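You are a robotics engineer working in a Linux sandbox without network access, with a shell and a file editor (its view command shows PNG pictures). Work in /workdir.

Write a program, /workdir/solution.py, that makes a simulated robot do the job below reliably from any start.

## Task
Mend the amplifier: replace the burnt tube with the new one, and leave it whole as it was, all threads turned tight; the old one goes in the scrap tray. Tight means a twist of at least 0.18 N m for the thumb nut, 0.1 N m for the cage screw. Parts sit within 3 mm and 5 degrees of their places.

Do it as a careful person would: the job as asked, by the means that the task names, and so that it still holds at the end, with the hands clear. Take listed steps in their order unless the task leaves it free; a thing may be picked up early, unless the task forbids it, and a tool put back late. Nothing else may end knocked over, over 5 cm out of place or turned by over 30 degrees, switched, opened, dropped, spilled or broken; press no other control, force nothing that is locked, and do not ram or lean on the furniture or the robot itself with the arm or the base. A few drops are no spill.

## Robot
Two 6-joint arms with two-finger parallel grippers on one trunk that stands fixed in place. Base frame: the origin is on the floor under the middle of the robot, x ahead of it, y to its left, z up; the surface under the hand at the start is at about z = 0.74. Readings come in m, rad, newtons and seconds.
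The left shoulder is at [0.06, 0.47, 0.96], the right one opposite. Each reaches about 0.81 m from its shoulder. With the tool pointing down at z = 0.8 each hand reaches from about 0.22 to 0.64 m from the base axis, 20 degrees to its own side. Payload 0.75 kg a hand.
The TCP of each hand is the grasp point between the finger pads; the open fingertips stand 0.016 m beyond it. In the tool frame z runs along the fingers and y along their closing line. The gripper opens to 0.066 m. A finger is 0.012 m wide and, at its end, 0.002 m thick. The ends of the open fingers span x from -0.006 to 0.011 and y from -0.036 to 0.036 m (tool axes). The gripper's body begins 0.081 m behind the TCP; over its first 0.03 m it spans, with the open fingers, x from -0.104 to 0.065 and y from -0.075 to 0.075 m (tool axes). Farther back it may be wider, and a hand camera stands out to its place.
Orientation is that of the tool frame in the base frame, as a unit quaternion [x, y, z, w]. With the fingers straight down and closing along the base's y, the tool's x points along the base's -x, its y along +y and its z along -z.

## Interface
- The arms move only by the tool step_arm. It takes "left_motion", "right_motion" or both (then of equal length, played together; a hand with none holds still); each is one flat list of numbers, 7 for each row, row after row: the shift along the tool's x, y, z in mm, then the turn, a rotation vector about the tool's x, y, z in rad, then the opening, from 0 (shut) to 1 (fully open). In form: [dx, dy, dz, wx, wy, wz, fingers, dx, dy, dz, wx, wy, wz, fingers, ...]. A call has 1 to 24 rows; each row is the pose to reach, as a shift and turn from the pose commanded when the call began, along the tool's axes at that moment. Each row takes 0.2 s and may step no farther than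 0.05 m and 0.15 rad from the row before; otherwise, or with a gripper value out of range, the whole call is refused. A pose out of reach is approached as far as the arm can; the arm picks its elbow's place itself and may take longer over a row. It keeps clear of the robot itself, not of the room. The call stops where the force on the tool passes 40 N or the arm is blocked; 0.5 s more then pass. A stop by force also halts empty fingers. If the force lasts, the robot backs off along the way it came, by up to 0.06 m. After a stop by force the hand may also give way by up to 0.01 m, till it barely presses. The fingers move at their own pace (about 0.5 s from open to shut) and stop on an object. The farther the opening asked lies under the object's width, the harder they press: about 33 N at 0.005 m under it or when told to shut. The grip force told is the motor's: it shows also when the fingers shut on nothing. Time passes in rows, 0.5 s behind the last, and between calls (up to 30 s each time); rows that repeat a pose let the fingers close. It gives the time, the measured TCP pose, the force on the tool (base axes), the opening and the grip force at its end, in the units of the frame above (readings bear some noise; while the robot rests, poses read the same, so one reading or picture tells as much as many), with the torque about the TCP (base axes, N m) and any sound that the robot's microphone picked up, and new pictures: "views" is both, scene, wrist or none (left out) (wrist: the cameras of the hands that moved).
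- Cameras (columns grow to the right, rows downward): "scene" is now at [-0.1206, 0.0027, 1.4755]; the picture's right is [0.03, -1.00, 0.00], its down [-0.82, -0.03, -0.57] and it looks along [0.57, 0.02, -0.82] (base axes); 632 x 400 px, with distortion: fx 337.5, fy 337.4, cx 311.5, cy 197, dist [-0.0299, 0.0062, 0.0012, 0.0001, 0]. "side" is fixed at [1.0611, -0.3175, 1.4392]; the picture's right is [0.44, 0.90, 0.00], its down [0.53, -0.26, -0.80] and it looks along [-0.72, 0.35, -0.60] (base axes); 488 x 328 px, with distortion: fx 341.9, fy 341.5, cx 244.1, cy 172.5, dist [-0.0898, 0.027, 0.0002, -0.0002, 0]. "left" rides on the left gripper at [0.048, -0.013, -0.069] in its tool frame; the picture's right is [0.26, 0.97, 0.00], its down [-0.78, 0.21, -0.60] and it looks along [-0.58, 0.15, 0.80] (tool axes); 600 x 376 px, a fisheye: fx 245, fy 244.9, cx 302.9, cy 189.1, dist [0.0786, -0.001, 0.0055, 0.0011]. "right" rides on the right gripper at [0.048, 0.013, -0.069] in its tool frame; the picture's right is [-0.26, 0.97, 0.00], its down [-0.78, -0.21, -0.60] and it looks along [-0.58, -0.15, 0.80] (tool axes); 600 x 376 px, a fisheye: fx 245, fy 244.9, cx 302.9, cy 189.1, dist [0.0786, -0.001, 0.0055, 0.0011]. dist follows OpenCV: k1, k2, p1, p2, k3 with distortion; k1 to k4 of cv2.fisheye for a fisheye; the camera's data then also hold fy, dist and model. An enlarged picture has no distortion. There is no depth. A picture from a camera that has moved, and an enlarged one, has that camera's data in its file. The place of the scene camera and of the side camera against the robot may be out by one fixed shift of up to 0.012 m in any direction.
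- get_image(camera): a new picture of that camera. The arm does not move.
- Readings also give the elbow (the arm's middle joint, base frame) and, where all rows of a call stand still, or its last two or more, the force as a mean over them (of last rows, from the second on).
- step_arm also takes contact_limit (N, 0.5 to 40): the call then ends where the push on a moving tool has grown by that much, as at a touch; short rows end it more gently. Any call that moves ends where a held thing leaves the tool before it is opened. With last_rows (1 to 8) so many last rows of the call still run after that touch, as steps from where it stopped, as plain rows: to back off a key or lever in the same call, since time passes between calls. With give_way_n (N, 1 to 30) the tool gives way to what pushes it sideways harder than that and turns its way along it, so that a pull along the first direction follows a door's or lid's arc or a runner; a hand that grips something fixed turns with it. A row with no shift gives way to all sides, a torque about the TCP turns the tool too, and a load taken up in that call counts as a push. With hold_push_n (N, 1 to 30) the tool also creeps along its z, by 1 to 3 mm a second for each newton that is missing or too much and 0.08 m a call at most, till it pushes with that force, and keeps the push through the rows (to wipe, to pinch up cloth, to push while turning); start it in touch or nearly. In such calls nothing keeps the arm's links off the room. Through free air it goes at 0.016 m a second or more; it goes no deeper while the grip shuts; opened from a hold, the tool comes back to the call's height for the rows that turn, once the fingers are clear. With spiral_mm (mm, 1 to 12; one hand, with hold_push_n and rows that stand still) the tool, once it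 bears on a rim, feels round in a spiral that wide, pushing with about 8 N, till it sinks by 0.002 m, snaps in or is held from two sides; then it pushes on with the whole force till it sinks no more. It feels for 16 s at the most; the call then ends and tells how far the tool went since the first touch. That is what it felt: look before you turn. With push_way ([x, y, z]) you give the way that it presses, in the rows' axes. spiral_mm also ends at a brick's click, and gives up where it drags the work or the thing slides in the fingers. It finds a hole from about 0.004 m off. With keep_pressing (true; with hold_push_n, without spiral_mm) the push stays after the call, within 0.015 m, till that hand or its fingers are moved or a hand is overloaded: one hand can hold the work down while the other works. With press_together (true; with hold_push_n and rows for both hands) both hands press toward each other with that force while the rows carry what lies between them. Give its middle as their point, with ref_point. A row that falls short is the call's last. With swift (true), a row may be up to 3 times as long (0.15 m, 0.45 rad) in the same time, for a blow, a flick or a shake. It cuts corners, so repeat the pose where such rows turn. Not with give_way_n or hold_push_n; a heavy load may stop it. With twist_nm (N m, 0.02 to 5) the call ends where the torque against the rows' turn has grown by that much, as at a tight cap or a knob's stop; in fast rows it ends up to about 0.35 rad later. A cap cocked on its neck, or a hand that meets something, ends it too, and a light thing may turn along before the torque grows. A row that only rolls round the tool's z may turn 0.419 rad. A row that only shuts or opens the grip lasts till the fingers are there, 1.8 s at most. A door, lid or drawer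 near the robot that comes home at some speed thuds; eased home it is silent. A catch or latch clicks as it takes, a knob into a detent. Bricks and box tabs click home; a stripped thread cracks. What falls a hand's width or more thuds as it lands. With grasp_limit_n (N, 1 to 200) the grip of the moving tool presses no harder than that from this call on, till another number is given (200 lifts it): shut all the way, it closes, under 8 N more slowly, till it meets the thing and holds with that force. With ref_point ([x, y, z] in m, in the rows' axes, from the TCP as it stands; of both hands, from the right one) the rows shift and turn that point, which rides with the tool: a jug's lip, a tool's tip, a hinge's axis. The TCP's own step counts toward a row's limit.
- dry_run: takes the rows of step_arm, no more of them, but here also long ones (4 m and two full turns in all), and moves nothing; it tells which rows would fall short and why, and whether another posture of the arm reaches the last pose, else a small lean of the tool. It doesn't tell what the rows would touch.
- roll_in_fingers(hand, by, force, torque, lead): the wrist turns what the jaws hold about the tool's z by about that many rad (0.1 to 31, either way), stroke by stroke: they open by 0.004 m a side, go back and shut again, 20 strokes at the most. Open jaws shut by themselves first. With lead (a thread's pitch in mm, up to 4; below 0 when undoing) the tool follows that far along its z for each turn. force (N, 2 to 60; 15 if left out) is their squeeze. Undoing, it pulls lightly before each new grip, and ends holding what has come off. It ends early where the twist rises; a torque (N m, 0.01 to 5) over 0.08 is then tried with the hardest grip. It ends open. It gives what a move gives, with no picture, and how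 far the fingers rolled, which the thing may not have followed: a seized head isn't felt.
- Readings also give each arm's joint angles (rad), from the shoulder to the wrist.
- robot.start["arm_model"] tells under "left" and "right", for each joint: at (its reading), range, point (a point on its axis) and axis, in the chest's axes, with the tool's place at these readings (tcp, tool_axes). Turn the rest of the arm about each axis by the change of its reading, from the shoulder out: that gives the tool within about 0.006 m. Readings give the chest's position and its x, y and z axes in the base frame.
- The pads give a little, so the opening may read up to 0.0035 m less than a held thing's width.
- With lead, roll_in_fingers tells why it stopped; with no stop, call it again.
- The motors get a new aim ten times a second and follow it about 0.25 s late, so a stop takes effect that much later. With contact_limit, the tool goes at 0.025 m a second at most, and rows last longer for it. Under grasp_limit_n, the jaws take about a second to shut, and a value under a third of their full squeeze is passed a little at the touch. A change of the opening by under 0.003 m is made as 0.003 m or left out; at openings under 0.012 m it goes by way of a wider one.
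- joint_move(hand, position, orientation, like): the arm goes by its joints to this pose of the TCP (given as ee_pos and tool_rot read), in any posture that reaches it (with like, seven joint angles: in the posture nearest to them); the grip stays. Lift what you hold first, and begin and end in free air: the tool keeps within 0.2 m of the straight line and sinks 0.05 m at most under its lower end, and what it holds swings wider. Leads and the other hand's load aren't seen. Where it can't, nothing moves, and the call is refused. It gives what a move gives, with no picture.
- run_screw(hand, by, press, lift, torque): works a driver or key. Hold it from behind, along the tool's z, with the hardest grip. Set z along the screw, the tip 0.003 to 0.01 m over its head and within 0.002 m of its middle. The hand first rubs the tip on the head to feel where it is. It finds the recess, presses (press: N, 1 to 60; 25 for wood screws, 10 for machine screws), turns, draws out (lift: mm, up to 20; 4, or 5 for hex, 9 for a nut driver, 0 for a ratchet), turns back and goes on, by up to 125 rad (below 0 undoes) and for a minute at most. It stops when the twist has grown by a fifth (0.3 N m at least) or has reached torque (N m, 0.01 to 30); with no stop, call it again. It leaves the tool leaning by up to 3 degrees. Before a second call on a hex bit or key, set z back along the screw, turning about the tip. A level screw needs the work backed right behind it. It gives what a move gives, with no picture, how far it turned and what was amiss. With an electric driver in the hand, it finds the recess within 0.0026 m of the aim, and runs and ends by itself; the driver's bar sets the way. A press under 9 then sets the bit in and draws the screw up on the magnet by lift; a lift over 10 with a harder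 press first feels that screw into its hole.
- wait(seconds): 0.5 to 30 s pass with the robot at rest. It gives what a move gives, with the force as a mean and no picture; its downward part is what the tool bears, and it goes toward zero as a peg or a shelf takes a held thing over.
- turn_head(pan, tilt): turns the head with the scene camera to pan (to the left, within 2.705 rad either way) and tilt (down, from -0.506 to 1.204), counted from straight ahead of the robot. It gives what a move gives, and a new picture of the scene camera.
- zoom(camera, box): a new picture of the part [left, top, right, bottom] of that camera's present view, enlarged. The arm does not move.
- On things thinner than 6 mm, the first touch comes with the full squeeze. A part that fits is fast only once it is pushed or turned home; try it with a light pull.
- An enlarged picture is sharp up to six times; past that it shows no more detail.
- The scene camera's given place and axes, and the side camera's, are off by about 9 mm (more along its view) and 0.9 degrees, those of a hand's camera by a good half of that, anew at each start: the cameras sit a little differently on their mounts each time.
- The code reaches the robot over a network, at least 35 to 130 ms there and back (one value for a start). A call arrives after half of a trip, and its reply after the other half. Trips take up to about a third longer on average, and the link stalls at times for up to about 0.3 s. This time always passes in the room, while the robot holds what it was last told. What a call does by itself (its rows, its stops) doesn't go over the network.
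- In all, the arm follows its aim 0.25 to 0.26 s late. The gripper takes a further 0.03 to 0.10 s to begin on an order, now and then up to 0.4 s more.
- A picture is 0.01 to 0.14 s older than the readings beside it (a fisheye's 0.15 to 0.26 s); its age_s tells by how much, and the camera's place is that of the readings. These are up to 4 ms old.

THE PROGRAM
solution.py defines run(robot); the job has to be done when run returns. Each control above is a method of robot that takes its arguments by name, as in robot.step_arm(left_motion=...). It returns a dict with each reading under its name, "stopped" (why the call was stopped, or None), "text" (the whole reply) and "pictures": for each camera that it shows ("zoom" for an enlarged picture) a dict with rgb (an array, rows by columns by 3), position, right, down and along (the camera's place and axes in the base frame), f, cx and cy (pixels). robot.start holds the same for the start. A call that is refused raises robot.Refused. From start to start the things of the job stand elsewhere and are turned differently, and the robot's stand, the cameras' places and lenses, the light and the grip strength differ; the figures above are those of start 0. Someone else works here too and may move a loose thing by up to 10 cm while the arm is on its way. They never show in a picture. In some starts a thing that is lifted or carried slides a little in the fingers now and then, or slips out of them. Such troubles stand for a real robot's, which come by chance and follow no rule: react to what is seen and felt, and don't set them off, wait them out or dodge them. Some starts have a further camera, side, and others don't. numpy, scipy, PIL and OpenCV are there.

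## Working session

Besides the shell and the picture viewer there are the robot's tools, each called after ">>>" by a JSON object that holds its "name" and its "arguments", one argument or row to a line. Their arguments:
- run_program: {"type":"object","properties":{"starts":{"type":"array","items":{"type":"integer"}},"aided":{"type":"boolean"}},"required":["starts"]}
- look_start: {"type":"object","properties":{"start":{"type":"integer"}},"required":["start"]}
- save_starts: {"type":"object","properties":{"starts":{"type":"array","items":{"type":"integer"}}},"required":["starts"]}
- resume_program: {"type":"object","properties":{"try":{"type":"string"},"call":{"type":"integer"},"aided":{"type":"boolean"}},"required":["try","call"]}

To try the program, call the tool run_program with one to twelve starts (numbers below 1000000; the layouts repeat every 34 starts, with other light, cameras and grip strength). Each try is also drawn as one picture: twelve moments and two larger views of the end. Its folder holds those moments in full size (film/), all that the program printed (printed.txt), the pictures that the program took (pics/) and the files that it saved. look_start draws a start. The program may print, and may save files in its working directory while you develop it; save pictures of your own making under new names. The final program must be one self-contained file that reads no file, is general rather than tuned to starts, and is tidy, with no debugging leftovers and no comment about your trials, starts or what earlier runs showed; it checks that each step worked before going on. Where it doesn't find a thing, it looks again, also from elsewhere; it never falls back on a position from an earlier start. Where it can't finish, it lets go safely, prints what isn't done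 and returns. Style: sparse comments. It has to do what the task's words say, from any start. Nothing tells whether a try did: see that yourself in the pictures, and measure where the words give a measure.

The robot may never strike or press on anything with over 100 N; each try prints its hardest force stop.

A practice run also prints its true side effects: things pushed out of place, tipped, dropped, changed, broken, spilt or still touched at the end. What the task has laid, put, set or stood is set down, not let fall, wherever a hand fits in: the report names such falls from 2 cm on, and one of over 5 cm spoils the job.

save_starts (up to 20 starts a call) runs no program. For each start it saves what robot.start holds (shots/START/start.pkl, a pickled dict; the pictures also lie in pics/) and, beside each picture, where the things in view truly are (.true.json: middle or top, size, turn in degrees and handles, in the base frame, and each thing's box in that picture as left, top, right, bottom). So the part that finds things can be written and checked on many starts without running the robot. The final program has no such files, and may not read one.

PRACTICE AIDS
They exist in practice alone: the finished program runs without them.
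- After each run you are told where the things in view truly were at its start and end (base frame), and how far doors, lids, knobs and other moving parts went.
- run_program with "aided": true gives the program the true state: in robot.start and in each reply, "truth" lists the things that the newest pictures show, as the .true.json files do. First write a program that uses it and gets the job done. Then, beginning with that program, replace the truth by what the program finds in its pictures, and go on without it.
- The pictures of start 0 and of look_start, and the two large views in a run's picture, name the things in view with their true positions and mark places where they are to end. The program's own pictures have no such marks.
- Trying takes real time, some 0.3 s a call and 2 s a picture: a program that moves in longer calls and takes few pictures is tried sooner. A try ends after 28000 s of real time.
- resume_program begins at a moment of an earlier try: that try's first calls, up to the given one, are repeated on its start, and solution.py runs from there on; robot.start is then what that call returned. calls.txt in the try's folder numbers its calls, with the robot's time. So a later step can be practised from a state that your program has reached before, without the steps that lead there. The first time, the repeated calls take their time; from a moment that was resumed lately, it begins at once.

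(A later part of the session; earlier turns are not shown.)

```bash
cd /workdir; cat src/e_find.py src/f_thread.py src/h_run.py
```

```text
# ---------------------------------------------------------------- maps of level planes

class Plan:
    """A square grid over a part of the table; rows run along x."""

    def __init__(self, xs, ys, pitch):
        self.origin, self.pitch = np.array([xs[0], ys[0]]), pitch
        self.xy = np.stack(np.meshgrid(np.arange(*xs, pitch), np.arange(*ys, pitch), indexing='ij'), -1)

    def points(self, z):
        return np.dstack([self.xy, np.full(self.xy.shape[:2], z)])

    def paint(self, view, z, farthest=0.6):
        """The log colours that a view gives the plane at a height; NaN where it shows nothing."""
        points = self.points(z)
        uv, way = view.project(points), view.eye - points
        shown = view.inside(uv, 4) & (norm(way) < farthest) & (unit(way)[..., 2] > 0.45) & (view.sample(view.fingers, uv) == 0)
        colours = np.log(view.sample(view.rgb, uv).astype(np.float32) + 14)
        return np.where(shown[..., None], colours, np.float32('nan'))

    def at(self, image, points):
        index = (np.asarray(points)[..., :2] - self.origin) / self.pitch
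        return ndimage.map_coordinates(image, np.moveaxis(index, -1, 0), order=1, mode='nearest')


def middle(stack, share=0.5):
    """A quantile over the first axis that leaves out NaN."""
    count = np.isfinite(stack).sum(0)
    return np.take_along_axis(np.sort(stack, 0), (share * np.maximum(count - 1, 0) + 0.5).astype(int)[None], 0)[0]


def find_cage(views, height, xs=(0.1, 0.72), ys=(-0.4, 0.62)):
    """The cage, by two light screw heads on a dark strap at a height; its y points away from the robot."""
    plan = Plan(xs, ys, 0.002)
    round_it = [(np.round(4.2 * np.cos(a)).astype(int), np.round(4.2 * np.sin(a)).astype(int)) for a in np.arange(8) * np.pi / 4]
    greys = np.stack([plan.paint(view, height + 0.003, 0.45).mean(-1) for view in views])
    dots = [cv2.blur(g, (3, 3)) - np.max([np.roll(g, step, (0, 1)) for step in round_it], 0) for g in np.nan_to_num(greys, nan=9.0)]
    dots = np.where(np.isfinite(greys), np.clip(dots, 0, 0.3), np.nan)
    dot = np.nansum(dots, 0) / (np.isfinite(dots).sum(0) + 2)
    grey = np.nan_to_num(middle(greys), nan=5.0)
    peaks = np.argwhere(dot == ndimage.maximum_filter(dot, 9))
    peaks = peaks[np.argsort(-dot[tuple(peaks.T)])[:40]]
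    best, pose = 0.0, None
    for i, a in enumerate(peaks):
        for b in peaks[:i]:
            A, B = plan.xy[tuple(a)], plan.xy[tuple(b)]
            strap = plan.at(grey, A + np.r_[0.07:0.25:0.02, 0.75:0.94:0.02][:, None] * (B - A))
            score = np.sqrt(dot[tuple(a)] * dot[tuple(b)]) / (1 + (strap.std() / 0.15) ** 2)
            if abs(norm(B - A) - 2 * SCREW_SPAN) < 0.007 and strap.mean() < np.median(grey) - 0.2 and score > best:
                best, pose = score, flat_pose(*(A + B) / 2, height, heading(B - A))
    if pose is not None and pose[:2, 1] @ pose[:2, 3] < 0:
        pose = pose @ frame(rot(Z * np.pi))
    return pose, best


def fit_cage(cage, view, coarse, fine, rise=0.0):
    """The cage in a picture of its front; the bars repeat, so the bright screw heads tell which is which."""
    cage = fit(cage_frame_shape, cage, [view], *coarse, 0.7)[0]
    cage = fit(cage_front_shape, cage, [view], (BARS / 2, 0, 2), (0, 1, 0), 0.6)[0]
    heads = lambda M: sum(fit(lambda eye: ring(5, 3 + rise / MM, LIGHT), M @ post, [view], (3, 3, 0), grain=0.5)[1] for post in POSTS)
    cage = max((cage @ shift(k * BARS * MM, 0, 0) for k in range(-2, 3)), key=heads)
    return fit(cage_front_shape, cage, [view], *fine, 0.4)


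class Table(Plan):
    """Brightness, redness and yellowness of a level plane in one camera, each against the bare table."""

    def __init__(self, views, amp, z=TABLE, tint=None):
        super().__init__((0.1, 0.76), (-0.66, 0.78), 0.003)
        self.z = z
        u, v, _ = np.moveaxis(apply(inv(amp), self.points(z)), -1, 0)
        out = np.maximum(np.abs(u) - 0.14, np.abs(v - 0.036) - 0.095)
        self.amp = out < 0.004
        band = (out > 0.02) & (out < 0.3) & (v < 0.13) & (self.xy[..., 0] > 0.2)
        mix = np.array([[1 / 3, 1, 0], [1 / 3, -1, 1], [1 / 3, 0, -1]], np.float32)
        maps = np.stack([self.paint(view, z) @ mix for view in views])
        self.tint = np.nanmedian(maps[:, band, 1:], (0, 1)) if tint is None else tint
        maps[..., 1:] -= self.tint
        for colours in maps:
            plain = band & (norm(colours[..., 1:]) < 0.06)
            colours[..., 0] -= np.median(colours[plain, 0]) if plain.sum() > 200 else np.nan
        self.bright, self.red, self.yellow = np.moveaxis(middle(maps), -1, 0)

    @cached_property
    def room(self):
        """How far each spot is from the nearest one that is not bare table."""
        bare = (np.abs(self.bright + 0.07) < 0.37) & (self.red + self.yellow > -0.15) & (np.maximum(self.red, self.yellow) < 0.13)
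        return ndimage.distance_transform_edt(np.pad(ndimage.median_filter(bare, 5) & ~self.amp, 1))[1:-1, 1:-1] * self.pitch

    def free_spots(self, length, width, yaws, margin, step=5):
        """Poses at which an oblong (mm) lies on bare table, and the room that is left round it."""
        cover = np.stack(np.meshgrid(np.linspace(-length, length, 11), np.linspace(-width, width, 5), 0), -1).reshape(-1, 3) * MM / 2
        middles = self.points(self.z)[::step, ::step][self.room[::step, ::step] > width * MM / 2 + margin]
        for yaw in yaws:
            rooms = self.at(self.room, middles[:, None] + cover @ rot(Z * yaw).T).min(1)
            yield from ((flat_pose(*p, yaw), room) for p, room in zip(middles, rooms) if room > margin)

    def oblongs(self, inner, outer, length, width, count=4):
        """Where an oblong (mm) covers most of one map while a band round it covers most of another."""
        reach = int((np.hypot(length, width) / 2 + 14) * MM / self.pitch)
        grid = np.stack(np.mgrid[-reach:reach + 1, -reach:reach + 1], -1) * self.pitch / MM
        yaws, scores = np.arange(0, np.pi, np.pi / 36), []
        for yaw in yaws:
            out = np.max(np.abs(grid @ rot(Z * yaw)[:2, :2]) - [length / 2, width / 2], -1)
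            scores.append(np.prod([cv2.filter2D(image.astype(np.float32), -1, part / part.sum(), borderType=cv2.BORDER_CONSTANT)
                                   for image, part in ((inner, out <= 0), (outer, (out > 5) & (out < 14)))], 0))
        score, yaw, found = np.max(scores, 0), yaws[np.argmax(scores, 0)], []
        while len(found) < count and score.max() > 0.2:
            best = np.unravel_index(score.argmax(), score.shape)
            found.append(flat_pose(*self.xy[best], self.z, yaw[best]))
            score[norm(self.xy - self.xy[best]) < 0.4 * length * MM + 0.01] = 0
        return found


def sight(shape, pose, views, reach, top, grain=0.2):
    """Where a round part is: it is fitted in each view alone, and the rays through its top are crossed."""
    for within in (reach, 1.5):
        fits = [fit(shape, pose, [view], (within, within, 0), grain=grain) for view in views]
        merit = min(merit for _, merit in fits)
        eyes = np.array([view.eye for view in views])
        rays = unit(np.array([apply(M, Z * top * MM) for M, _ in fits]) - eyes)
        point = meet(eyes, rays)
        pose = moved(pose, point - apply(pose, Z * top * MM))
    return pose, merit * (norm(np.cross(point - eyes, rays)).max() < 2 * MM)


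def facing(views, point, count):
    """The nearest views that show a point."""
    shown = [v for v in views if v.inside(v.project(point), 30) and not v.hides(point[None])[0]]
    return sorted(shown, key=lambda v: norm(v.eye - point))[:count]


def find_tube(table, views, allowed):
    """A dark grey tube that lies on the table or stands in the block, and the merit of its fit."""
    dark = np.nan_to_num(-table.bright - 3 * (table.red + table.yellow), nan=1).clip(0, 1)
    wide = ndimage.minimum_filter(ndimage.uniform_filter(dark * ~table.amp, 3) > 0.5, 19)
    wide = ndimage.maximum_filter(wide, 21) | ndimage.binary_dilation(table.amp, iterations=4)
    guesses = [(M @ frame(rot(Z * turn) @ rot(Y * 1.66)) @ shift(0, 0, -0.033), (5, 8, 14), (18, 6, 0))
               for M in table.oblongs(dark * (allowed & ~wide), np.where(wide, 0.6, 1 - dark), 72, 22) for turn in (0, np.pi)]
    guesses += [(moved(M, Z * 0.004), (10, 10, 3), (0, 0, 0))
                for M in table.oblongs(table.yellow < 0.06, (table.yellow > 0.08) & (table.bright > 0), 24, 24, 2)]
    fits = [fit(tube_shape, fit(tube_shape, M, near, *limits, 1.4)[0], near, *np.multiply(limits, 0.6), 0.7)
            for M, *limits in guesses if len(near := facing(views, M[:3, 3], 4)) > 1]
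    # The screwdriver's handle is grey as well, but has orange ends.
    orange = lambda M: (table.at(np.nan_to_num(table.red), apply(M, np.outer(np.linspace(-0.012, 0.078, 30), Z))) > 0.3).sum() > 1
    return max((found for found in fits if not orange(found[0])), key=lambda found: found[1], default=(None, 0.0))


def find_tray(table, views):
    """The middle of the yellow tray's rim, and the merit of its fit."""
    yellow = table.yellow > 0.4
    fits = [fit(tray_shape, M, near, (14, 14, 0), (0, 0, 8), 0.7)
            for M in table.oblongs(yellow, ~yellow, 110, 140, 2) if (near := facing(views, M[:3, 3], 5))]
    return max(fits, key=lambda found: found[1], default=(None, 0.0))


# ---------------------------------------------------------------- threads

TURNS = 6
PITCH = 1 * MM
STROKE = 2.9


class Thread:
    """A screw or nut that one hand turns with its fingers; the seat is the middle of its underside when tight."""

    def __init__(self, arm, seat, width, height, rise=0.0):
        self.arm, self.seat, self.width, self.height, self.rise = arm, seat.copy(), width, height, rise
        self.opening = width + 0.008
        self.upright = arm.leaned(frame(DOWN, seat + Z * 0.004 + TIPS))[:3, :3]
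        self.slope = norm(self.upright[:2, 2])

    def pose(self, roll, tips):
        """The hand about the part, with its fingertips at a height over the seat."""
        pivot = min(self.rise + self.height / 2, tips + 8 * MM)
        axis = frame(self.upright, self.seat + Z * pivot) @ shift(0, 0, pivot - tips - TIP)
        return self.arm.rolled(axis, roll) @ shift(-0.8 * MM, 0, 0)

    def lowest(self, pose):
        corners = [(x, s * (self.opening / 2 + 0.002), TIP) for x in finger_section(TIP, 0)[:2] for s in (1, -1)]
        return apply(pose, corners)[:, 2].min()

    def level_roll(self, wanted):
        """A roll near the wanted one; a leaning hand grips with both fingers at one height."""
        if self.slope < 0.06:
            return wanted
        rolls = np.arange(-STROKE, STROKE + 0.05, 0.1)
        return min(rolls, key=lambda r: abs(self.pose(r, 0)[2, 1]) + 0.03 * abs(r - wanted))

    def feel_seat(self):
        arm, pose = self.arm, self.pose(self.level_roll(self.arm.q[5]), 0)
        arm.set_grip(self.opening)
        arm.hover(pose, 8 * MM + self.rise)
        if arm.lower(pose, 7 * MM) < -4.5 * MM:
            raise Trouble('nothing is under the fingers')
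        self.seat[2] = self.lowest(arm.pose)

    def take(self, roll, clear=0.0):
        """Let go, turn the open hand to a roll and grip again, so far clear of the seat."""
        arm, roll = self.arm, self.level_roll(roll)
        spare = 0.3 * (self.rise + self.height - 4 * MM)
        low = max(clear + 0.3 * MM + spare, self.slope * (0.003 + spare))
        for attempt in range(16):
            if arm.grip == 0:
                arm.set_grip(self.opening)
            miss = arm.place(self.pose(roll, low))
            slack = attempt * 0.06 * MM
            if clear and self.lowest(arm.pose) - self.seat[2] < 0.2 * MM and miss[2] > 0.5 * MM:
                arm.bias[2] += 0.4 * MM
            if norm(miss[:2]) < 1.3 * MM + slack and -0.8 * MM - spare - slack < miss[2] < (0.6 * MM + spare + slack if clear else 1):
                arm.set_grip(0)
                if arm.holds(self.width):
                    return
        raise Trouble('the fingers do not get hold of a threaded part')

    def turn(self, way, most=2 * STROKE, **options):
        """One stroke, tightening if way is 1; tells the turns made."""
        arm, spin = self.arm, way * self.arm.chain.spin
        self.take(-spin * STROKE, PITCH * (way > 0))
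        begin = arm.q[5]
        # A leaning grip wobbles, and the head creeps out of the fingers the farther it is turned.
        room = self.rise - PITCH * (way > 0) + self.height - 1.2 * MM - self.slope * (self.width + MM)
        angle = np.clip(room / (0.22 * self.width * self.slope + 1e-9), 1.3, min(STROKE - spin * begin, most))
        arm.roll(begin + spin * angle, **options)
        turns = max(0, abs(arm.q[5] - begin) - (0 if arm.holds(self.width) else 0.6)) / (2 * np.pi)
        self.rise = float(np.clip(self.rise - way * turns * PITCH, 0, TURNS * PITCH))
        return turns

    def undo(self, turns):
        for _ in range(30):
            turns -= self.turn(-1, 2 * np.pi * turns)
            if turns < 0.05:
                return
        raise Trouble('a thread does not come undone')

    def twist(self, angle, step, **options):
        """A short tightening turn with the deepest grip; tells whether it was stopped."""
        arm, spin = self.arm, self.arm.chain.spin
        self.take(float(np.clip(arm.q[5], -1.2, 1.2)))
        arm.roll(arm.aim[5] + spin * angle, step, **options)
        return 'torque' in arm.cell.cut

    def do_up(self, torque):
        """Turn the part down till it resists with a torque, then as tight as the fingers can."""
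        turns = 0.0
        # The wrist's torque cannot be told in a far leaning hand, so there the turns are counted.
        while self.slope < 0.12 or turns < TURNS + 2:
            if turns > 2.5 * TURNS:
                raise Trouble('a thread does not come tight')
            turns += max(0.1, self.turn(1, twist_nm=0.085))
            if self.arm.cell.cut and self.rise < 1.5 * MM:
                self.rise = 0.0
                self.twist(1.0, 0.2)
                if self.twist(0.6, 0.08, twist_nm=torque):
                    break
        for _ in range(3):
            self.twist(0.7, 0.2)


def run(robot):
    job = Job(robot)
    steps = job.steps()
    while steps and job.attempt(*steps[0]):
        steps.pop(0)
    job.leave()
    print('Not done: ' + '; '.join(text for text, _ in steps) if steps else 'The amplifier is mended.')
```

```bash
cd /workdir; sed -n 1,380p src/g_job.py
```

```text
# ---------------------------------------------------------------- the job

# Left-hand poses (x, y, yaw) for a look over the table; the right hand mirrors them.
SURVEY_POSES = [(0.44, 0.42, -2.2), (0.44, 0.24, -1.2), (0.30, 0.10, -2.4), (0.26, 0.12, -0.9), (0.27, 0.26, -0.3), (0.27, 0.42, 0.5)]
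HIGH = 0.98
GROUND = box(shift(0, 0, TABLE), (4000, 4000, 200), (0, 0, -100))
ROBOT = box(shift(0, 0, TABLE), (310, 1200, 280), (0, 0, 0))
SCREW, GLASS, BASE = 0.011, 0.026, 0.033

# Where a tube changes hands, and the tool's poses on it: over its top, and across its base.
MEETING = frame(rot(-X * np.pi / 4), (0.28, 0, 1.0))
END_GRIP = frame(DOWN, Z * 0.046) @ shift(-0.003, 0, -TIP)
PADS = np.array([0.0023, 0, 0.005])
SIDE_GRIP = frame(np.c_[Z, X, Y], Z * 0.009) @ shift(*-PADS)
TUBE_POINTS = np.vstack([ring(radius, z, count=12)[:, :3] for radius, z in ((4, -14), (10, -10), (16.5, 0), (16.5, 18), (13, 61), (9, 70), (0, 74))])


class Job:
    def __init__(self, robot):
        self.cell = Cell(robot)
        self.left, self.right = self.cell.arms
        self.views, self.amp, self.tables, self.threads, self.tight, self.grips, self.homes, self.parked = ({} for _ in range(8))

    # ------------------------------------------------------------ getting to know the place

    def calibrate(self):
        cell, views = self.cell, []
        for arm in cell.arms:
            cell.anchor(arm, arm.q + arm.sag(arm.q))
        for k in range(len(CALIBRATION_POSES)):
            paths = {}
            for arm, index in zip(cell.arms, (k, k - 7)):
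                x, y, z, yaw, *lean = CALIBRATION_POSES[index]
                paths[arm] = arm.route(frame(down(arm.sign * yaw, (arm.sign * lean[0], lean[1], 0)), (x, arm.sign * y, z)))
            cell.play(paths, hold=3)
            for arm in cell.arms:
                if arm.adrift:
                    cell.anchor(arm, arm.q + arm.sag(arm.q))
                views.append(cell.look(arm))
        self.views = {arm: [view for view in views if view.owner is arm] for arm in cell.arms}
        masks = {arm: own_parts(own) for arm, own in self.views.items()}
        if fit_errors(cell.arms, views, pair_up(views, [features(view, masks[view.owner]) for view in views])) < 1500:
            raise Trouble('the pictures have too little in common')

    def rest(self, arm):
        arm.travel(frame(down(-0.5 * arm.sign), (0.3, 0.38 * arm.sign, 1.06)), HIGH + 0.03)

    def survey(self, arm):
        """New pictures of a hand's side of the table."""
        self.rest(self.right if arm is self.left else self.left)
        if arm.held is None:
            arm.set_grip(OPEN)
        views = []
        for x, y, yaw in SURVEY_POSES:
            upright = down(arm.sign * yaw)
            arm.travel(arm.leaned(frame(rot(upright[:, 1] * 0.3) @ upright, (x, arm.sign * y, 1.05))), HIGH + 0.03, hold=2)
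            views.append(self.cell.look(arm))
        if arm.held is None:
            self.views[arm] = views
        return views

    def find_amp(self):
        amp, merit = find_cage(self.views[self.left] + self.views[self.right], STRAP)
        if merit < 0.04:
            for arm in self.cell.arms:
                self.survey(arm)
            raise Trouble('the amplifier is not in sight')
        for arm in self.cell.arms:
            views = facing(self.views[arm], amp[:3, 3], 6)
            self.amp[arm] = fit(cage_shape, amp, views, (6, 6, 5), (0, 0, 2), 0.7)[0] if len(views) > 1 else amp
            self.tables[arm] = Table(self.views[arm], self.amp[arm])

    def look_round(self, arm, shape, guess, top, radius, reach=6, rolls=(-2.1, 0.0, 2.1)):
        """Find a round part from above, from sides that cancel the camera's own error."""
        point, views = apply(guess, Z * top * MM), []
        for roll in sorted(rolls, key=lambda r: -r * np.sign(arm.q[5])):
            hover = arm.over(point + Z * 0.022, roll)
            if views:
                arm.roll(roll, hold=1)
            elif norm((hover - arm.pose)[:2, 3]) < 0.02:
                arm.go(arm.rolled(hover, arm.q[5]))
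                arm.roll(roll, hold=1)
            else:
                arm.travel(hover, HIGH, hold=2)
            views.append(self.cell.zoom(arm, point, radius + reach * MM))
        pose, merit = sight(shape, guess, views, reach, top)
        return pose if merit > 0.2 else None

    # ------------------------------------------------------------ screws

    def thread_of(self, post):
        """Bring the better placed hand over a screw."""
        rise = self.threads[post].rise if post in self.threads else 0.0
        lean = lambda arm: norm(arm.leaned(frame(DOWN, (self.amp[arm] @ POSTS[post])[:3, 3] + TIPS))[:2, 2]) + 1e-3 * (arm.sign > 0) * (2 * post - 1)
        arm = min(self.cell.arms, key=lean)
        self.rest(self.right if arm is self.left else self.left)
        arm.set_grip(0.04)
        head = self.look_round(arm, screw_shape, self.amp[arm] @ POSTS[post] @ shift(0, 0, rise), 4, 0.008)
        if head is None:
            raise Trouble('a cage screw is not in sight')
        self.tight.setdefault(post, head)
        thread = self.threads[post] = Thread(arm, head[:3, 3] - Z * rise, SCREW, 0.004, rise)
        thread.feel_seat()
        return thread

    def undo_screw(self, post, spare=0.4):
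        thread = self.thread_of(post)
        thread.undo(TURNS + spare - thread.rise / PITCH)
        thread.arm.let_go(thread.opening, 0.03)

    def do_screw(self, post):
        thread = self.thread_of(post)
        thread.do_up(0.1)
        self.check_down(thread, screw_shape, self.tight[post], 0.008)

    def check_down(self, thread, shape, tight, radius):
        """Let go of a threaded part and see that it stands as low as it did at first."""
        thread.arm.let_go(thread.width + 0.02, 0.03)
        now = self.look_round(thread.arm, shape, tight, thread.height / MM, radius)
        note('down', None if now is None else (now - tight)[:3, 3] * 1000)
        if now is None or (now - tight)[2, 3] > 0.003:
            thread.rise = TURNS * PITCH if now is None else min((now - tight)[2, 3], TURNS * PITCH)
            raise Trouble('a thread has not gone down')

    # ------------------------------------------------------------ carrying and parking

    def obstacles(self, arm, but=None):
        """Boxes round the amplifier and what is parked."""
        return amp_boxes(self.amp[arm]) + [ROBOT] + [b for part, pose in self.parked.items() if part is not but for b in part.boxes(pose)]

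    def parking(self, part, held, boxes):
        """A place on bare table for a part that the left hand holds."""
        arm, amp = self.left, self.amp[self.left]
        shoulder, hand = arm.chain.points[1], hand_points(part.grip + 0.012)
        rim = oblong(*part.size[:2], 0, count=6)[:, :3]

        def cost(spot):
            pose, room = spot
            free = clearance(apply(pose, rim), boxes)
            return (0.3 * abs(norm((pose[:3, 3] - shoulder)[:2]) - 0.4) - 2 * min(room, part.margin) - min(free, part.distance)
                    + 0.2 * (apply(inv(amp), pose[:3, 3])[:2] + [0.15, -0.02]).clip(0).sum() + 0.01 * abs(heading(pose[:2, 0] @ amp[:2, :2])))

        yaws = heading(amp[:, 0]) + np.radians([0, 22, 45, 68, 90, 112])
        for pose, _ in sorted(self.tables[arm].free_spots(*part.size[:2], yaws, 0.008), key=cost):
            pose = moved(pose, Z * part.origin)
            grip = pose @ inv(held)
            if (all(arm.reaches(moved(grip, Z * up)) for up in (0, 0.14)) and clearance(apply(grip, hand), boxes) > 0.015
                    and clearance(apply(pose, rim), boxes) > 0.02 and arm.allowed(moved(grip, -X * 0.01))):
                return pose
        raise Trouble(f'there is no room for the {part.name}')

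    def grasp(self, arm, pose, part, width, clear, spare=0.016, within=1.2 * MM):
        """Come down on a part from a clear height and grip it."""
        arm.set_grip(width + spare)
        arm.travel(arm.above(pose, clear + 0.014), HIGH)
        arm.hover(pose, clear, within=1.5 * MM)
        if arm.lower(pose, step=6 * MM) > 4 * MM:
            arm.go(arm.above(pose, clear + 0.014))
            raise Trouble('something is in the way of the fingers')
        if norm(gap(arm.pose, pose)[:3] * [1, 1, 0.4]) > within:
            arm.hover(pose, within=within, upright=0.4)
        arm.set_grip(0)
        if not arm.holds(width):
            arm.let_go(width + spare, clear + 0.014)
            raise Trouble('the fingers did not get hold')
        arm.held = inv(arm.pose) @ part
        arm.held[1, 3] = 0

    def park(self, part):
        arm = self.left
        spot = self.parking(part, arm.held, self.obstacles(arm))
        pose, foot = spot @ inv(arm.held), apply(arm.held, -Z * part.origin)
        if part is CAGE:
            arm.go(arm.raised(moved(arm.pose, (pose - arm.pose)[:3, 3] * [0.6, 0.6, 0]), 0), step=0.02)
        arm.travel(moved(pose, Z * 0.035), max(arm.height() - 0.004, HIGH - 0.03), step=0.02)
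        arm.hover(moved(pose, Z * 0.018), point=foot, within=2 * MM)
        if arm.lower(pose, 0.004, foot) > 0.016:
            raise Trouble(f'the {part.name} does not reach the table')
        now = arm.pose @ arm.held
        self.parked[part] = flat_pose(*now[:2, 3], spot[2, 3], heading(now[:, 0]))
        arm.let_go(part.grip + 0.016)

    def take_off(self, part, lift):
        if self.left.held is None:
            lift()
        self.park(part)

    def look_about(self, arm, point, height=HIGH - 0.03):
        """Wide pictures all round a spot."""
        arm.set_grip(OPEN)
        views = []
        for roll in np.array([2.1, 0, -2.1]) * (1 if arm.q[5] > 0 else -1):
            if views:
                arm.roll(roll, hold=1)
            else:
                arm.travel(arm.over(np.r_[point[:2], height], roll), HIGH, hold=2)
            views.append(self.cell.look(arm))
        return views

    def table_in(self, arm, views, z):
        return Table(views, self.amp[arm], z, self.tables[arm].tint)

    def spot_part(self, part, views):
        """Where a parked part lies in some views, or None."""
        last = self.parked[part]
        if part is CAGE:
            guesses = [find_cage(views, TABLE + part.origin, (0.1, 0.72), (-0.1, 0.8))[0]]
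        else:
            table = self.table_in(self.left, views, TABLE + part.size[2] * MM)
            odd = (np.abs(table.bright) > 0.4) | (np.hypot(table.red, table.yellow) > 0.17)
            guesses = table.oblongs(odd & (self.tables[self.left].room > 0), ~odd & np.isfinite(table.red), *np.multiply(part.size[:2], 0.9))
        guesses = [last] + [moved(M, Z * (last - M)[2, 3]) for M in guesses if M is not None]
        fits = [fit(part.shape, M, views, (9, 9, 0), (0, 0, 6 * (part is not NUT)), 0.7) for M in guesses]
        pose, merit = max(fits, key=lambda found: found[1] - 0.3 * norm((found[0] - last)[:3, 3]))
        turn = heading(last[:, 0]) - heading(pose[:, 0])
        return pose @ frame(rot(Z * (turn if part is NUT else turn - wrap(turn, np.pi)))) if merit > part.merit else None

    def find_part(self, part):
        arm = self.left
        for _ in range(3):
            last = self.parked[part]
            pose = self.spot_part(part, self.look_about(arm, last[:3, 3], 0.98 if part is CAGE else 0.93))
            if pose is None:
                pose = self.spot_part(part, self.survey(arm))
            if pose is not None:
                self.parked[part] = pose
                if norm((pose - last)[:2, 3]) < 0.03:
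                    return pose
        raise Trouble(f'the {part.name} is not in sight')

    def fetch(self, part):
        """Take a parked part up again, with the grip that it came off with."""
        if part not in self.parked:
            return
        arm, found = self.left, self.find_part(part)
        boxes, hand = self.obstacles(arm, part), hand_points(part.grip + 0.016)

        def merit(turn):
            pose = found @ frame(rot(Z * turn)) @ self.grips[part]
            return min(clearance(apply(pose, hand), boxes), 0.02) - 0.002 * abs(turn) - (not all(arm.reaches(moved(pose, Z * up)) for up in (0, 0.1)))

        found = found @ frame(rot(Z * max(np.arange(-np.pi, np.pi, np.pi / 8 if part is NUT else np.pi), key=merit)))
        pose = found @ self.grips[part]
        pose = moved(pose, Z * max(0, TABLE + 0.002 - apply(pose, hand)[:, 2].min()))
        self.grasp(arm, pose, found, part.grip, 0.026 if part is CAGE else 0.018)
        del self.parked[part]

    def in_hand(self, part, guess, *ranges):
        """How the left camera sees the part that its hand holds; a wider range has to fit clearly better."""
        arm = self.left
        view = self.cell.zoom(arm, (arm.pose @ guess)[:3, 3], 0.032 if part is NUT else 0.06)
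        fits = [fit(part.shape, arm.pose @ guess, [view], *limits, 0.3) for limits in ranges]
        pose, merit = fits[int(np.argmax([merit - 0.04 * k for k, (_, merit) in enumerate(fits)]))]
        return inv(arm.pose) @ pose, merit

    def pull_off_stud(self, part, pose):
        """Lift a gripped part straight off the stud, noting how it sat; tells whether it came."""
        arm = self.left
        arm.held, start = inv(arm.pose) @ pose, arm.pose
        self.grips[part] = shift(*-inv(arm.held)[:2, 3], 0) @ inv(arm.held)
        self.homes[part] = pose, arm.held, *self.in_hand(part, arm.held, ((2, 2, 1), (0, 0, 2 * (part is BAR))))
        arm.go(moved(start, Z * 0.016), step=0.004, hold=1)
        if (arm.pose - start)[2, 3] < 0.006 or not arm.holds(part.grip):
            return False
        arm.go(arm.raised(start, 0.045), step=0.008)
        return True

    def put_over_stud(self, part, entry):
        """Fetch a part and bring it down over the stud, which it meets at a height."""
        arm, (home, held, first, clear) = self.left, self.homes[part]
        self.fetch(part)
        arm.travel(arm.raised(home @ inv(arm.held), 0.045), HIGH - 0.02, step=0.02, hold=1)
        for _ in range(4):
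            seen, merit = self.in_hand(part, arm.held @ inv(held) @ first, ((4, 0, 1), (0, 0, 0)), ((6, 0, 10), (0, 10, 0)))
            if merit > 0.6 * clear:
                arm.held = held @ inv(first) @ seen
            if self.insert(arm, home @ inv(arm.held), arm.held[:3, 3], entry) < 0.003:
                return
            arm.go(arm.raised(arm.pose, 0.03), step=0.008, hold=1)
        raise Trouble(f'the {part.name} does not go over the stud')

    def insert(self, arm, pose, point, entry, depth=0.0):
        """Lower a held part past an entry, feeling round if it rests there; tells how high it has stayed."""
        arm.hover(moved(pose, Z * (entry + 0.006)), point=point, within=1.0 * MM, upright=0.25)
        first = max(entry - 0.008, depth)
        if arm.lower(moved(pose, Z * first), 0.002, point) + first < entry - 0.004:
            return arm.lower(moved(pose, Z * depth), 0.004, point) + depth
        arm.feel_in()
        return arm.height(point) - apply(pose, point)[2]

    # ------------------------------------------------------------ the cage

    def cage_picture(self, cage):
        return self.cell.zoom(None, apply(cage, [(x, y, z) for x in (-0.126, 0.126) for y, z in ((-0.051, -0.124), (0.02, 0))]), 0.025)

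    def see_cage(self):
        """Correct the held cage's place in the fingers by the head camera."""
        arm = self.left
        cage = self.head_error @ arm.pose @ arm.held
        cage, merit = fit_cage(cage, self.cage_picture(cage), ((14, 0, 10), (0, 6, 0)), ((2, 0, 2), (0.6, 1, 1)))
        if merit > 0.6 * self.cage_merit:
            arm.held = inv(arm.pose) @ inv(self.head_error) @ cage

    def lift_cage(self):
        arm, amp = self.left, self.amp[self.left]
        self.rest(self.right)
        cage, self.cage_merit = fit_cage(amp, self.cage_picture(amp), ((25, 25, 0), (0, 0, 2)), ((2.5, 6, 6), (1, 1, 1)), TURNS * PITCH)
        self.head_error = cage @ inv(amp)
        grips = [shift(0, 0, 0.024) @ frame(rot(-Y * lean) @ DOWN) for lean in np.arange(0, 0.85, 0.02)]
        self.grips[CAGE] = next((g for g in grips if arm.bend(moved(amp @ g, Z * 0.145)) > 0.75), grips[-1])
        self.grasp(arm, amp @ self.grips[CAGE], amp, CAGE.grip, 0.026, 0.024, 2 * MM)
        seated, arm.load = arm.pose, Z * 3.0
        arm.go(moved(seated, Z * 0.018), step=0.004, hold=1)
        if (arm.pose - seated)[2, 3] < 0.008:
            arm.go(seated, step=0.004)
            arm.let_go(CAGE.grip + 0.02)
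            for post in (0, 1):
                self.undo_screw(post, 1.5)
            raise Trouble('the cage was held down')
        arm.go(*[moved(seated, Z * up - 0.004 * amp[:3, 1]) for up in (0.04, 0.145)], step=0.012)

    def cage_on(self):
        arm, amp = self.left, self.amp[self.left]
        self.fetch(CAGE)
        arm.load = Z * 3.0
        goal = lambda up, front=0.0: moved(amp @ inv(arm.held), Z * up - front * amp[:3, 1])
        top = goal(0.145, 0.005)
        arm.go(arm.raised(arm.pose, (top - arm.pose)[2, 3]), step=0.02)
        arm.go(arm.raised(moved(top, (arm.pose - top)[:3, 3] * [0.4, 0.4, 0]), 0), top, step=0.02, hold=2)
        self.see_cage()
        arm.bias = np.zeros(3)
        arm.go(goal(0.145, 0.005), goal(0.035, 0.004), step=0.012, hold=2)
        self.see_cage()
        for _ in range(4):
            arm.hover(goal(0.018), point=arm.held[:3, 3], within=0.9 * MM, upright=0.25)
            self.see_cage()
            ends = [(x, y, z) for x in (-0.11, 0.11) for y, z in ((0, 0), (0, -0.06))]
            if norm((apply(arm.pose @ arm.held, ends) - apply(amp, ends))[:, :2]).max() < 1.2 * MM:
                break
        if arm.lower(goal(0), 0.004, arm.held[:3, 3]) > 0.003:
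            raise Trouble('the cage does not go down on its pins')
        arm.let_go(CAGE.grip + 0.02)

    # ------------------------------------------------------------ the nut and the bar

    def lift_nut(self):
        arm, amp = self.left, self.amp[self.left]
        arm.set_grip(0.045)
        rise = self.threads[NUT].rise if NUT in self.threads else 0.0
        nut = self.look_round(arm, nut_shape, amp @ STUD @ shift(0, 0, rise), 16, 0.016)
        if nut is None:
            raise Trouble('the thumb nut is not in sight')
        self.deck = moved(amp, (self.tight.setdefault(NUT, nut) - amp @ STUD)[:3, 3] * [1, 1, 0])
        thread = self.threads[NUT] = Thread(arm, (self.deck @ STUD)[:3, 3], NUT.grip, 0.016, rise)
        arm.set_grip(thread.opening)
        arm.hover(thread.pose(arm.q[5], 0.02 + rise), within=1.5 * MM)
        thread.undo(TURNS + 0.3 - rise / PITCH)
        for _ in range(4):
            thread.take(0.0, 0.003)
            if self.pull_off_stud(NUT, flat_pose(*thread.seat + Z * thread.rise, heading(-arm.pose[:, 0]))):
                return
            thread.undo(1)
        raise Trouble('the thumb nut does not come off')

    def nut_on(self):
        self.put_over_stud(NUT, 0.008)
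        self.left.set_grip(self.threads[NUT].opening)

    def do_nut(self):
        arm, thread = self.left, self.threads[NUT]
        arm.set_grip(thread.opening)
        if arm.height() > thread.seat[2] + 0.02:
            arm.travel(thread.pose(0, 0.03), HIGH)
        thread.do_up(0.2)
        self.check_down(thread, nut_shape, self.tight[NUT], 0.016)

    def lift_bar(self):
        arm, bar = self.left, self.deck @ STUD
```

```bash
cd /workdir; sed -n 381,750p src/g_job.py
```

```text
        grips = [shift(0, 0, -0.010) @ frame(rot(-Y * lean) @ DOWN) @ shift(-2 * MM, 0, -TIP) for lean in np.arange(0, 0.6, 0.02)]
        grip = next((g for g in grips if arm.reaches(moved(bar @ g, Z * 0.045), 0.2)), grips[-1])
        self.grasp(arm, bar @ grip, bar, BAR.grip, 0.014, 0.012)
        if not self.pull_off_stud(BAR, bar):
            arm.let_go(BAR.grip + 0.012)
            raise Trouble('the retainer bar does not come off')

    def bar_on(self):
        self.put_over_stud(BAR, 0.017)
        self.left.let_go(BAR.grip + 0.012)

    # ------------------------------------------------------------ the tubes

    def find_burnt(self):
        """The burnt tube is the one whose mirror top has gone white."""
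        views = self.look_about(self.left, (self.deck @ STUD)[:3, 3], 0.945)
        cap = np.vstack([ring(13 * np.sin(a), 61 + 13 * np.cos(a))[:, :3] for a in (0.2, 0.4, 0.6)])
        light = [np.median([view.sample(view.grey, view.project(apply(self.deck @ socket, cap))) for view in views]) for socket in SOCKETS]
        note('light', light)
        self.burnt = int(np.argmax(light))

    def seat_room(self, grip):
        """The room round the left hand at a pose on the socket's tube; none if it cannot get there."""
        socket = self.deck @ SOCKETS[self.burnt]
        others = amp_boxes(self.deck) + [box(self.deck @ SOCKETS[1 - self.burnt], (28, 28, 76), (0, 0, 38))]
        pose = socket @ grip
        return clearance(apply(pose, hand_points(GLASS + 0.012)), others) * all(self.left.reaches(moved(pose, Z * up), 0.15) for up in (0, 0.05))

    def seat_grip(self):
        return max((frame(rot(Z * turn)) @ END_GRIP for turn in np.arange(0, 2 * np.pi, np.pi / 8)), key=self.seat_room)

    def pull_tube(self):
        arm, socket = self.left, self.deck @ SOCKETS[self.burnt]
        self.grasp(arm, socket @ self.seat_grip(), socket, GLASS, 0.034, 0.012)
        start = arm.pose
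        for force in (8, 14, 20, 26, 32):
            arm.push(-force, hold=1)
            if (arm.pose - start)[2, 3] > 0.005:
                break
        else:
            arm.push(0)
            arm.let_go(GLASS + 0.012)
            raise Trouble('the burnt tube does not come out')
        arm.go(arm.raised(start, 0.06), step=0.012)

    def present(self, arm):
        """Carry the held tube to where it changes hands."""
        pose = MEETING @ inv(spun(arm.held, -X if arm is self.left else Z))
        arm.travel(pose, 1.02, step=0.02, hold=1)

    def see_tube(self, shape, guess, views, shifts, turns, grain=0.3):
        """A fit whose y is toward the first camera; the tube keeps the roll of the guess."""
        pose, merit = fit(shape, spun(guess, views[0].eye - guess[:3, 3]), views, shifts, turns, grain)
        return spun(pose, guess[:3, 1]), merit

    def side_view(self, tube):
        return self.cell.zoom(self.right, apply(tube, Z * 0.016), 0.05)

    def take_by_base(self):
        """The right hand takes hold of the tube that the left one presents."""
        arm, giver = self.right, self.left
        tube, views = giver.pose @ giver.held, []
        grip = lambda back: spun(tube, MEETING[:3, 1]) @ SIDE_GRIP @ shift(0, 0, -back)
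        arm.set_grip(OPEN)
        for back, reach in ((0.075, 14), (0.04, 4)):
            arm.travel(grip(back), 1.03 if norm((grip(back) - arm.pose)[:3, 3]) > 0.08 else 0, hold=2)
            views.append(self.side_view(tube))
            tube, merit = self.see_tube(tube_foot_shape, tube, views[::-1], (reach, reach / 2, reach), (0, reach / 2, 0))
        if merit < 0.25:
            raise Trouble('the tube is not in the left hand')
        arm.go(grip(0), step=0.015)
        arm.hover(grip(0), within=1.2 * MM)
        arm.set_grip(0)
        if not arm.holds(BASE):
            raise Trouble('the right hand did not get hold')
        arm.held = inv(arm.pose) @ tube
        arm.held[1, 3] = 0

    def withdraw(self, arm, back=0.05):
        arm.set_grip(OPEN)
        arm.go(arm.pose @ shift(0, 0, -back), step=0.015, hold=1)

    def hand_to_right(self):
        self.present(self.left)
        self.take_by_base()
        self.withdraw(self.left)
        self.rest(self.left)

    def bring_down(self, spots, boxes, width):
        """Lower the right hand's tube till it lies at one of some level poses."""
        arm, hand, ways = self.right, hand_points(width + 0.01), []
        held = spun(arm.held, Z) @ shift(0, 0, 0.03)
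        for spot in spots:
            for pitch in np.radians([0, -12, 12, -24, 24]):
                for roll in np.radians(range(-45, 46, 15)):
                    pose = spot @ frame(rot(Y * (1.62 + pitch)) @ rot(Z * (roll - np.pi / 2))) @ inv(held)
                    points = apply(pose, np.vstack([apply(arm.held, TUBE_POINTS), hand]))
                    up = spot[2, 3] - points[:, 2].min()
                    ways.append((up + 0.004 * abs(roll) - 2 * min(clearance(points + Z * up, boxes), 0.01), moved(pose, Z * up)))
        pose = self.first_possible(arm, ways)
        arm.travel(arm.raised(pose, 0.05), HIGH, step=0.02)
        arm.hover(moved(pose, Z * 0.036), within=2.5 * MM)
        if arm.lower(pose, 0.003) > 0.012:
            arm.go(arm.raised(pose, 0.06))
            raise Trouble('something is in the way of the tube')

    def lay_down(self, width):
        """Lay the right hand's tube on bare table."""
        arm = self.right
        spots = sorted(self.tables[arm].free_spots(90, 60, np.arange(8) * np.pi / 4, 0.02),
                       key=lambda spot: 0.3 * norm(spot[0][:2, 3] - (0.36, -0.34)) - min(spot[1], 0.05))
        self.bring_down([spot for spot, _ in spots[:24]], self.obstacles(arm), width)
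        arm.let_go(width + 0.01, 0.05)

    def first_possible(self, arm, ways):
        """Of some costs and poses near the table, the cheapest pose that the hand can take."""
        asked = 0
        for _, pose in sorted(ways, key=lambda way: way[0]):
            if asked < 60 and all(arm.reaches(moved(pose, Z * up)) for up in (0, 0.05)):
                asked += 1
                if arm.allowed(pose):
                    return pose
        raise Trouble(f'the {arm.side} hand cannot get there')

    def locate_tray(self):
        """The tray as it stands now, seen past the tube in the right hand."""
        arm = self.right
        see = lambda views: find_tray(self.table_in(arm, views, TABLE + 0.032), views)
        tray, merit = see(self.views[arm])
        if merit > 0.35:
            yaw = heading(tray[:3, 3] - arm.chain.points[1]) - np.pi / 2
            arm.travel(arm.leaned(frame(down(yaw), tray[:3, 3] + Z * 0.21) @ shift(0.01, -0.14, 0)), HIGH, hold=2)
            tray, merit = see([self.cell.look(arm)])
        if merit < 0.45:
            tray, merit = see(self.survey(arm))
        if merit < 0.35:
            raise Trouble('the scrap tray is not in sight')
        return tray

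    def scrap_tube(self):
        arm, tray = self.right, self.locate_tray()
        rim = [box(tray, size, np.multiply(middle, (s, s, 1))) for s in (1, -1) for size, middle in (((6, 140, 32), (52, 0, -16)), ((110, 6, 32), (0, 67, -16)))]
        spots = [tray @ flat_pose(0, y, -0.028, yaw) for yaw in np.arange(12) * np.pi / 6 for y in (0, 0.014, -0.014)]
        self.bring_down(spots, rim + self.obstacles(arm), BASE)
        view = self.cell.look(arm)
        floor = apply(tray, np.mgrid[-0.046:0.047:0.004, -0.062:0.063:0.004, -0.028:-0.027].reshape(3, -1).T)
        uv = view.project(floor[view.inside(view.project(floor)) & ~view.hides(floor)])
        _, green, blue = np.log(view.sample(view.rgb, uv) + 14.0).T
        note('yellow', len(uv), np.percentile(green - blue - self.tables[arm].tint[1], [10, 30, 50, 90]))
        if np.mean(green - blue - self.tables[arm].tint[1] > 0.25) < 0.7:
            arm.go(arm.raised(arm.pose, 0.06))
            raise Trouble('the scrap tray is not under the tube')
        arm.let_go(BASE + 0.01, 0.05)

    def locate_tube(self):
        """The new tube, checked by a close look, and a map of the table round it."""
        arm, views, refuted = self.right, self.views[self.right], []
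        xy = self.tables[arm].xy
        for attempt in range(8):
            allowed = np.all([norm(xy - arm.chain.points[1, :2]) < 0.68] + [norm(xy - spot) > 0.03 for spot in refuted], 0)
            guess = find_tube(self.table_in(arm, views, TABLE + 0.015), views, allowed)[0]
            for _ in range(2 * (guess is not None)):
                spot = apply(guess, Z * 0.03)
                close = self.look_about(arm, spot, 0.93)
                table = self.table_in(arm, close, TABLE + 0.015)
                guess, merit = find_tube(table, close, allowed & (norm(xy - spot[:2]) < 0.14))
                note('close', merit)
                if guess is None:
                    break
                if norm((apply(guess, Z * 0.03) - spot)[:2]) < 0.04:
                    sharp = [self.cell.zoom(arm, apply(guess, Z * 0.03), 0.055)]
                    tube, merit = fit(tube_shape, guess, sharp, (2, 2, 2), (2, 2, 0), 0.3)
                    if merit > 0.36:
                        return guess, table
                    refuted.append(spot[:2])
                    break
            if attempt % 2:
                views, refuted = self.survey(arm), refuted if attempt < 5 else []
        raise Trouble('the new tube is not in sight')

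    def tube_grips(self, tube, table):
        """Costs and poses of the right hand on a loose tube: across its base, or else on its glass."""
        axis = apply(tube, np.outer(np.linspace(-0.01, 0.07, 17), Z))[:, :2]
        apart = norm(table.xy[:, :, None] - axis).min(-1)
        tall = (table.yellow > 0.4) | (table.red > 0.3) | ((table.bright < -0.45) & (table.red + table.yellow < -0.1) & (apart > 0.028))
        heights = TABLE + ndimage.maximum_filter(np.maximum(0.02 * (table.yellow > 0.08), 0.033 * tall) * ~table.amp, 2)
        boxes, ways = self.obstacles(self.right), []
        other = apply(END_GRIP, hand_points(0.045))
        for site, width, extra in ((0.0, BASE, 0.0), (0.034, GLASS, 0.012)):
            hand = hand_points(width + 0.012)
            for pitch in np.radians([0, -15, 15, -30, 30, -50]):
                for flip in (0, np.pi):
                    grip = shift(0, 0, site) @ SIDE_GRIP @ about(PADS, Y * pitch) @ about(PADS, Z * flip)
                    if not site and norm(apply(grip, hand)[:, None] - apply(frame(rot(Z * np.pi / 2)), other)).min() < 0.015:
                        continue
                    for roll in np.radians(range(-180, 180, 12)):
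                        for back in (0, 0.004, 0.007):
                            pose = spun(tube, -Z) @ frame(rot(Z * roll)) @ grip @ shift(0, 0, -back)
                            if pose[2, 2] < -0.62:
                                points = apply(pose, hand)
                                crowding = max(0, (table.at(heights, points) - points[:, 2]).max() + 0.002) + max(0, 0.01 - clearance(points, boxes))
                                ways.append((3 * crowding + extra + 0.3 * back + 0.006 * norm(pose[:2, 2]) + 0.0003 * flip, pose))
        return ways

    def pick_tube(self):
        """Get the new tube into the right hand, by its base."""
        arm = self.right
        self.rest(self.left)
        for _ in range(3):
            tube, table = self.locate_tube()
            pose = self.first_possible(arm, self.tube_grips(tube, table))
            width = BASE if apply(inv(tube) @ pose, PADS)[2] < 0.025 else GLASS
            note('grip', width, np.degrees(pose[:2, 2]).round(1), (inv(tube) @ pose)[:3].round(3).tolist())
            self.grasp(arm, pose, tube, width, 0.034, 0.012, 1.5 * MM)
            arm.go(moved(arm.pose, Z * 0.03), step=0.008, hold=1)
            if width == BASE:
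                return
            self.lay_down(GLASS)
            self.views[arm] = self.look_about(arm, arm.pose[:3, 3])
        raise Trouble('the base of the new tube is out of reach')

    def take_by_top(self, grip=None):
        """The left hand takes hold of the tube that the right one presents."""
        arm, giver = self.left, self.right
        tube, views = giver.pose @ giver.held, []
        arm.set_grip(OPEN)
        away = spun(tube, MEETING[:3, 0]) @ END_GRIP @ shift(0, 0, -0.045)
        if norm((arm.pose - away)[:3, 3]) > 0.06:
            arm.travel(away, 1.05)
        else:
            arm.go(arm.rolled(away, arm.q[5]))
        for roll in np.array([2.1, 0, -2.1]) * (1 if arm.q[5] > 0 else -1):
            arm.roll(roll, hold=1)
            views.append(self.cell.zoom(arm, apply(tube, Z * 0.04), 0.045))
        tube, merit = self.see_tube(tube_shape, tube, views, (10, 10, 10), (8, 8, 0), 0.5)
        if merit < 0.35:
            raise Trouble('the tube is not in the right hand')
        pose = arm.rolled(tube @ END_GRIP @ shift(0.003, 0, 0), arm.q[5]) @ shift(-0.003, 0, 0) if grip is None else tube @ grip
        arm.roll(arm.need(pose)[5])
        arm.go(pose, step=0.015)
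        arm.hover(pose, within=1.0 * MM)
        arm.set_grip(0)
        if not arm.holds(GLASS):
            raise Trouble('the left hand did not get hold')
        arm.held = inv(arm.pose) @ tube

    def inspect_tube(self):
        """Turn the left hand's tube before the right camera to learn how it sits and where its key line is."""
        arm, rows, misses, line = self.left, [], [], np.zeros(180)
        outward = ring(1 / MM, 0, count=180)[:, :3]
        wall = 0.0167 * outward + Z * np.linspace(0.0025, 0.0145, 9)[:, None, None]
        for roll in np.linspace(2.62, -2.62, 6) * (1 if arm.q[5] > 0 else -1):
            arm.roll(roll, hold=2)
            guess = arm.pose @ arm.held
            view = self.side_view(guess)
            tube, merit = self.see_tube(tube_foot_shape, guess, [view], (8, 4, 12), (0, 8, 0))
            if merit > 0.3:
                local, front = inv(guess) @ tube, unit(apply(inv(tube), view.eye) * [1, 1, 0])
                across = np.cross(Z, front)
                rows.append([*across[:2], 1])
                misses.append([local[:3, 3] @ across, local[:3, 2] @ across, local[2, 3]])
                strip = np.log(view.sample(view.grey, view.project(apply(tube, wall))) + 14)
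                lighter = np.sort(strip - np.maximum(np.roll(strip, 8, 1), np.roll(strip, -8, 1)), 0)[1]
                line += (lighter - 0.35).clip(0) * (outward @ front - 0.45).clip(0)
        if len(rows) < 5 or not line.any():
            raise Trouble('the key line of the tube is not in sight')
        offset, slant, _ = np.linalg.lstsq(rows, misses, rcond=None)[0].T
        note('misses', (np.array(misses) * 1000).round(1).tolist(), offset * 1000, np.degrees(slant), line.argmax() * 2, line[line > 0])
        key = (line * (outward @ outward[line.argmax()] > 0.96)) @ outward
        arm.held = arm.held @ spun(frame(rot(swing(Z, [*slant[:2], 1])), (*offset[:2], np.median(misses, 0)[2])), -key)

    def hand_to_left(self):
        """Get the new tube into the left hand so that it can be plugged in."""
        self.present(self.right)
        grip = None
        for _ in range(4):
            self.take_by_top(grip)
            self.withdraw(self.right, 0.045)
            self.inspect_tube()
            held = self.left.held
            note('room', self.seat_room(inv(held)), np.degrees(norm(held[:2, 2])), apply(held, Z * 0.048))
            if self.seat_room(inv(held)) > 0.005 and norm(held[:2, 2]) < 0.06 and norm(apply(held, Z * 0.048) - (0.003, 0, 0.014)) < 0.007:
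                return
            grip = self.seat_grip()
            self.left.roll(self.left.need(spun(self.left.pose, MEETING[:3, 0]))[5])
            self.take_by_base()
            self.withdraw(self.left, 0.045)
        raise Trouble('the new tube does not sit well in the fingers')

    def plug_tube(self):
        """Push the left hand's tube into the socket; tells whether it snapped home."""
        arm, socket = self.left, self.deck @ SOCKETS[self.burnt]
        pose, foot = socket @ inv(arm.held), arm.held[:3, 3]
        self.rest(self.right)
        arm.travel(moved(pose, Z * 0.05), HIGH, step=0.02)
        self.cell.snapped = False
        if self.insert(arm, pose, foot, 0.014) < 0.0085:
            for force in (9, 12, 15, 18, 21):
                if not (self.cell.snapped or self.cell.cut):
                    arm.push(force, foot, hold=1)
        if not self.cell.snapped:
            arm.go(moved(pose, Z * 0.05), step=0.008)
            return False
        arm.push(0, foot)
        arm.let_go(GLASS + 0.012, 0.06)
        return True

    def scrap_burnt(self):
        if self.right.held is None:
            if self.left.held is None:
                self.find_burnt()
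                self.pull_tube()
            self.hand_to_right()
        self.scrap_tube()

    def fit_new(self):
        if self.left.held is not None:
            self.hand_to_right()
        if self.right.held is None:
            self.pick_tube()
        self.hand_to_left()
        if not (self.plug_tube() or self.plug_tube()):
            raise Trouble('the new tube does not go into its socket')

    # ------------------------------------------------------------ the whole job

    def steps(self):
        return [('calibrate the arms', self.calibrate), ('find the amplifier', self.find_amp),
                ('undo the left cage screw', partial(self.undo_screw, 0)), ('undo the right cage screw', partial(self.undo_screw, 1)),
                ('take the cage off', partial(self.take_off, CAGE, self.lift_cage)),
                ('take the thumb nut off', partial(self.take_off, NUT, self.lift_nut)),
                ('take the retainer bar off', partial(self.take_off, BAR, self.lift_bar)),
                ('put the burnt tube in the scrap tray', self.scrap_burnt), ('plug the new tube in', self.fit_new),
                ('put the retainer bar back', self.bar_on), ('put the thumb nut back', self.nut_on), ('tighten the thumb nut', self.do_nut),
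                ('put the cage back', self.cage_on),
                ('tighten the left cage screw', partial(self.do_screw, 0)), ('tighten the right cage screw', partial(self.do_screw, 1))]

    def attempt(self, text, step, tries=4):
        for again in range(tries):
            try:
                if again:
                    self.back_off()
                step()
                return True
            except Lost as lost:
                note('LOST', lost.pose[:3, 3])
                raise
            except (Trouble, self.cell.robot.Refused) as trouble:
                print(f'{text}: {trouble}')
                note('TROUBLE', trouble)
        return False

    def back_off(self):
        """Draw empty hands back along their fingers, and lift what the others hold."""
        for arm in sorted(self.cell.arms, key=lambda arm: arm.held is not None):
            if arm.held is None:
                arm.set_grip(max(arm.width + 0.012, 0.03))
                arm.go(arm.leaned(arm.pose @ shift(0, 0, -0.04), 0.22), step=0.012)
            elif arm.height() < HIGH:
                arm.go(arm.raised(arm.pose, 0.04), step=0.012)

    def leave(self):
        for arm in self.cell.arms:
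            self.rest(arm)
```

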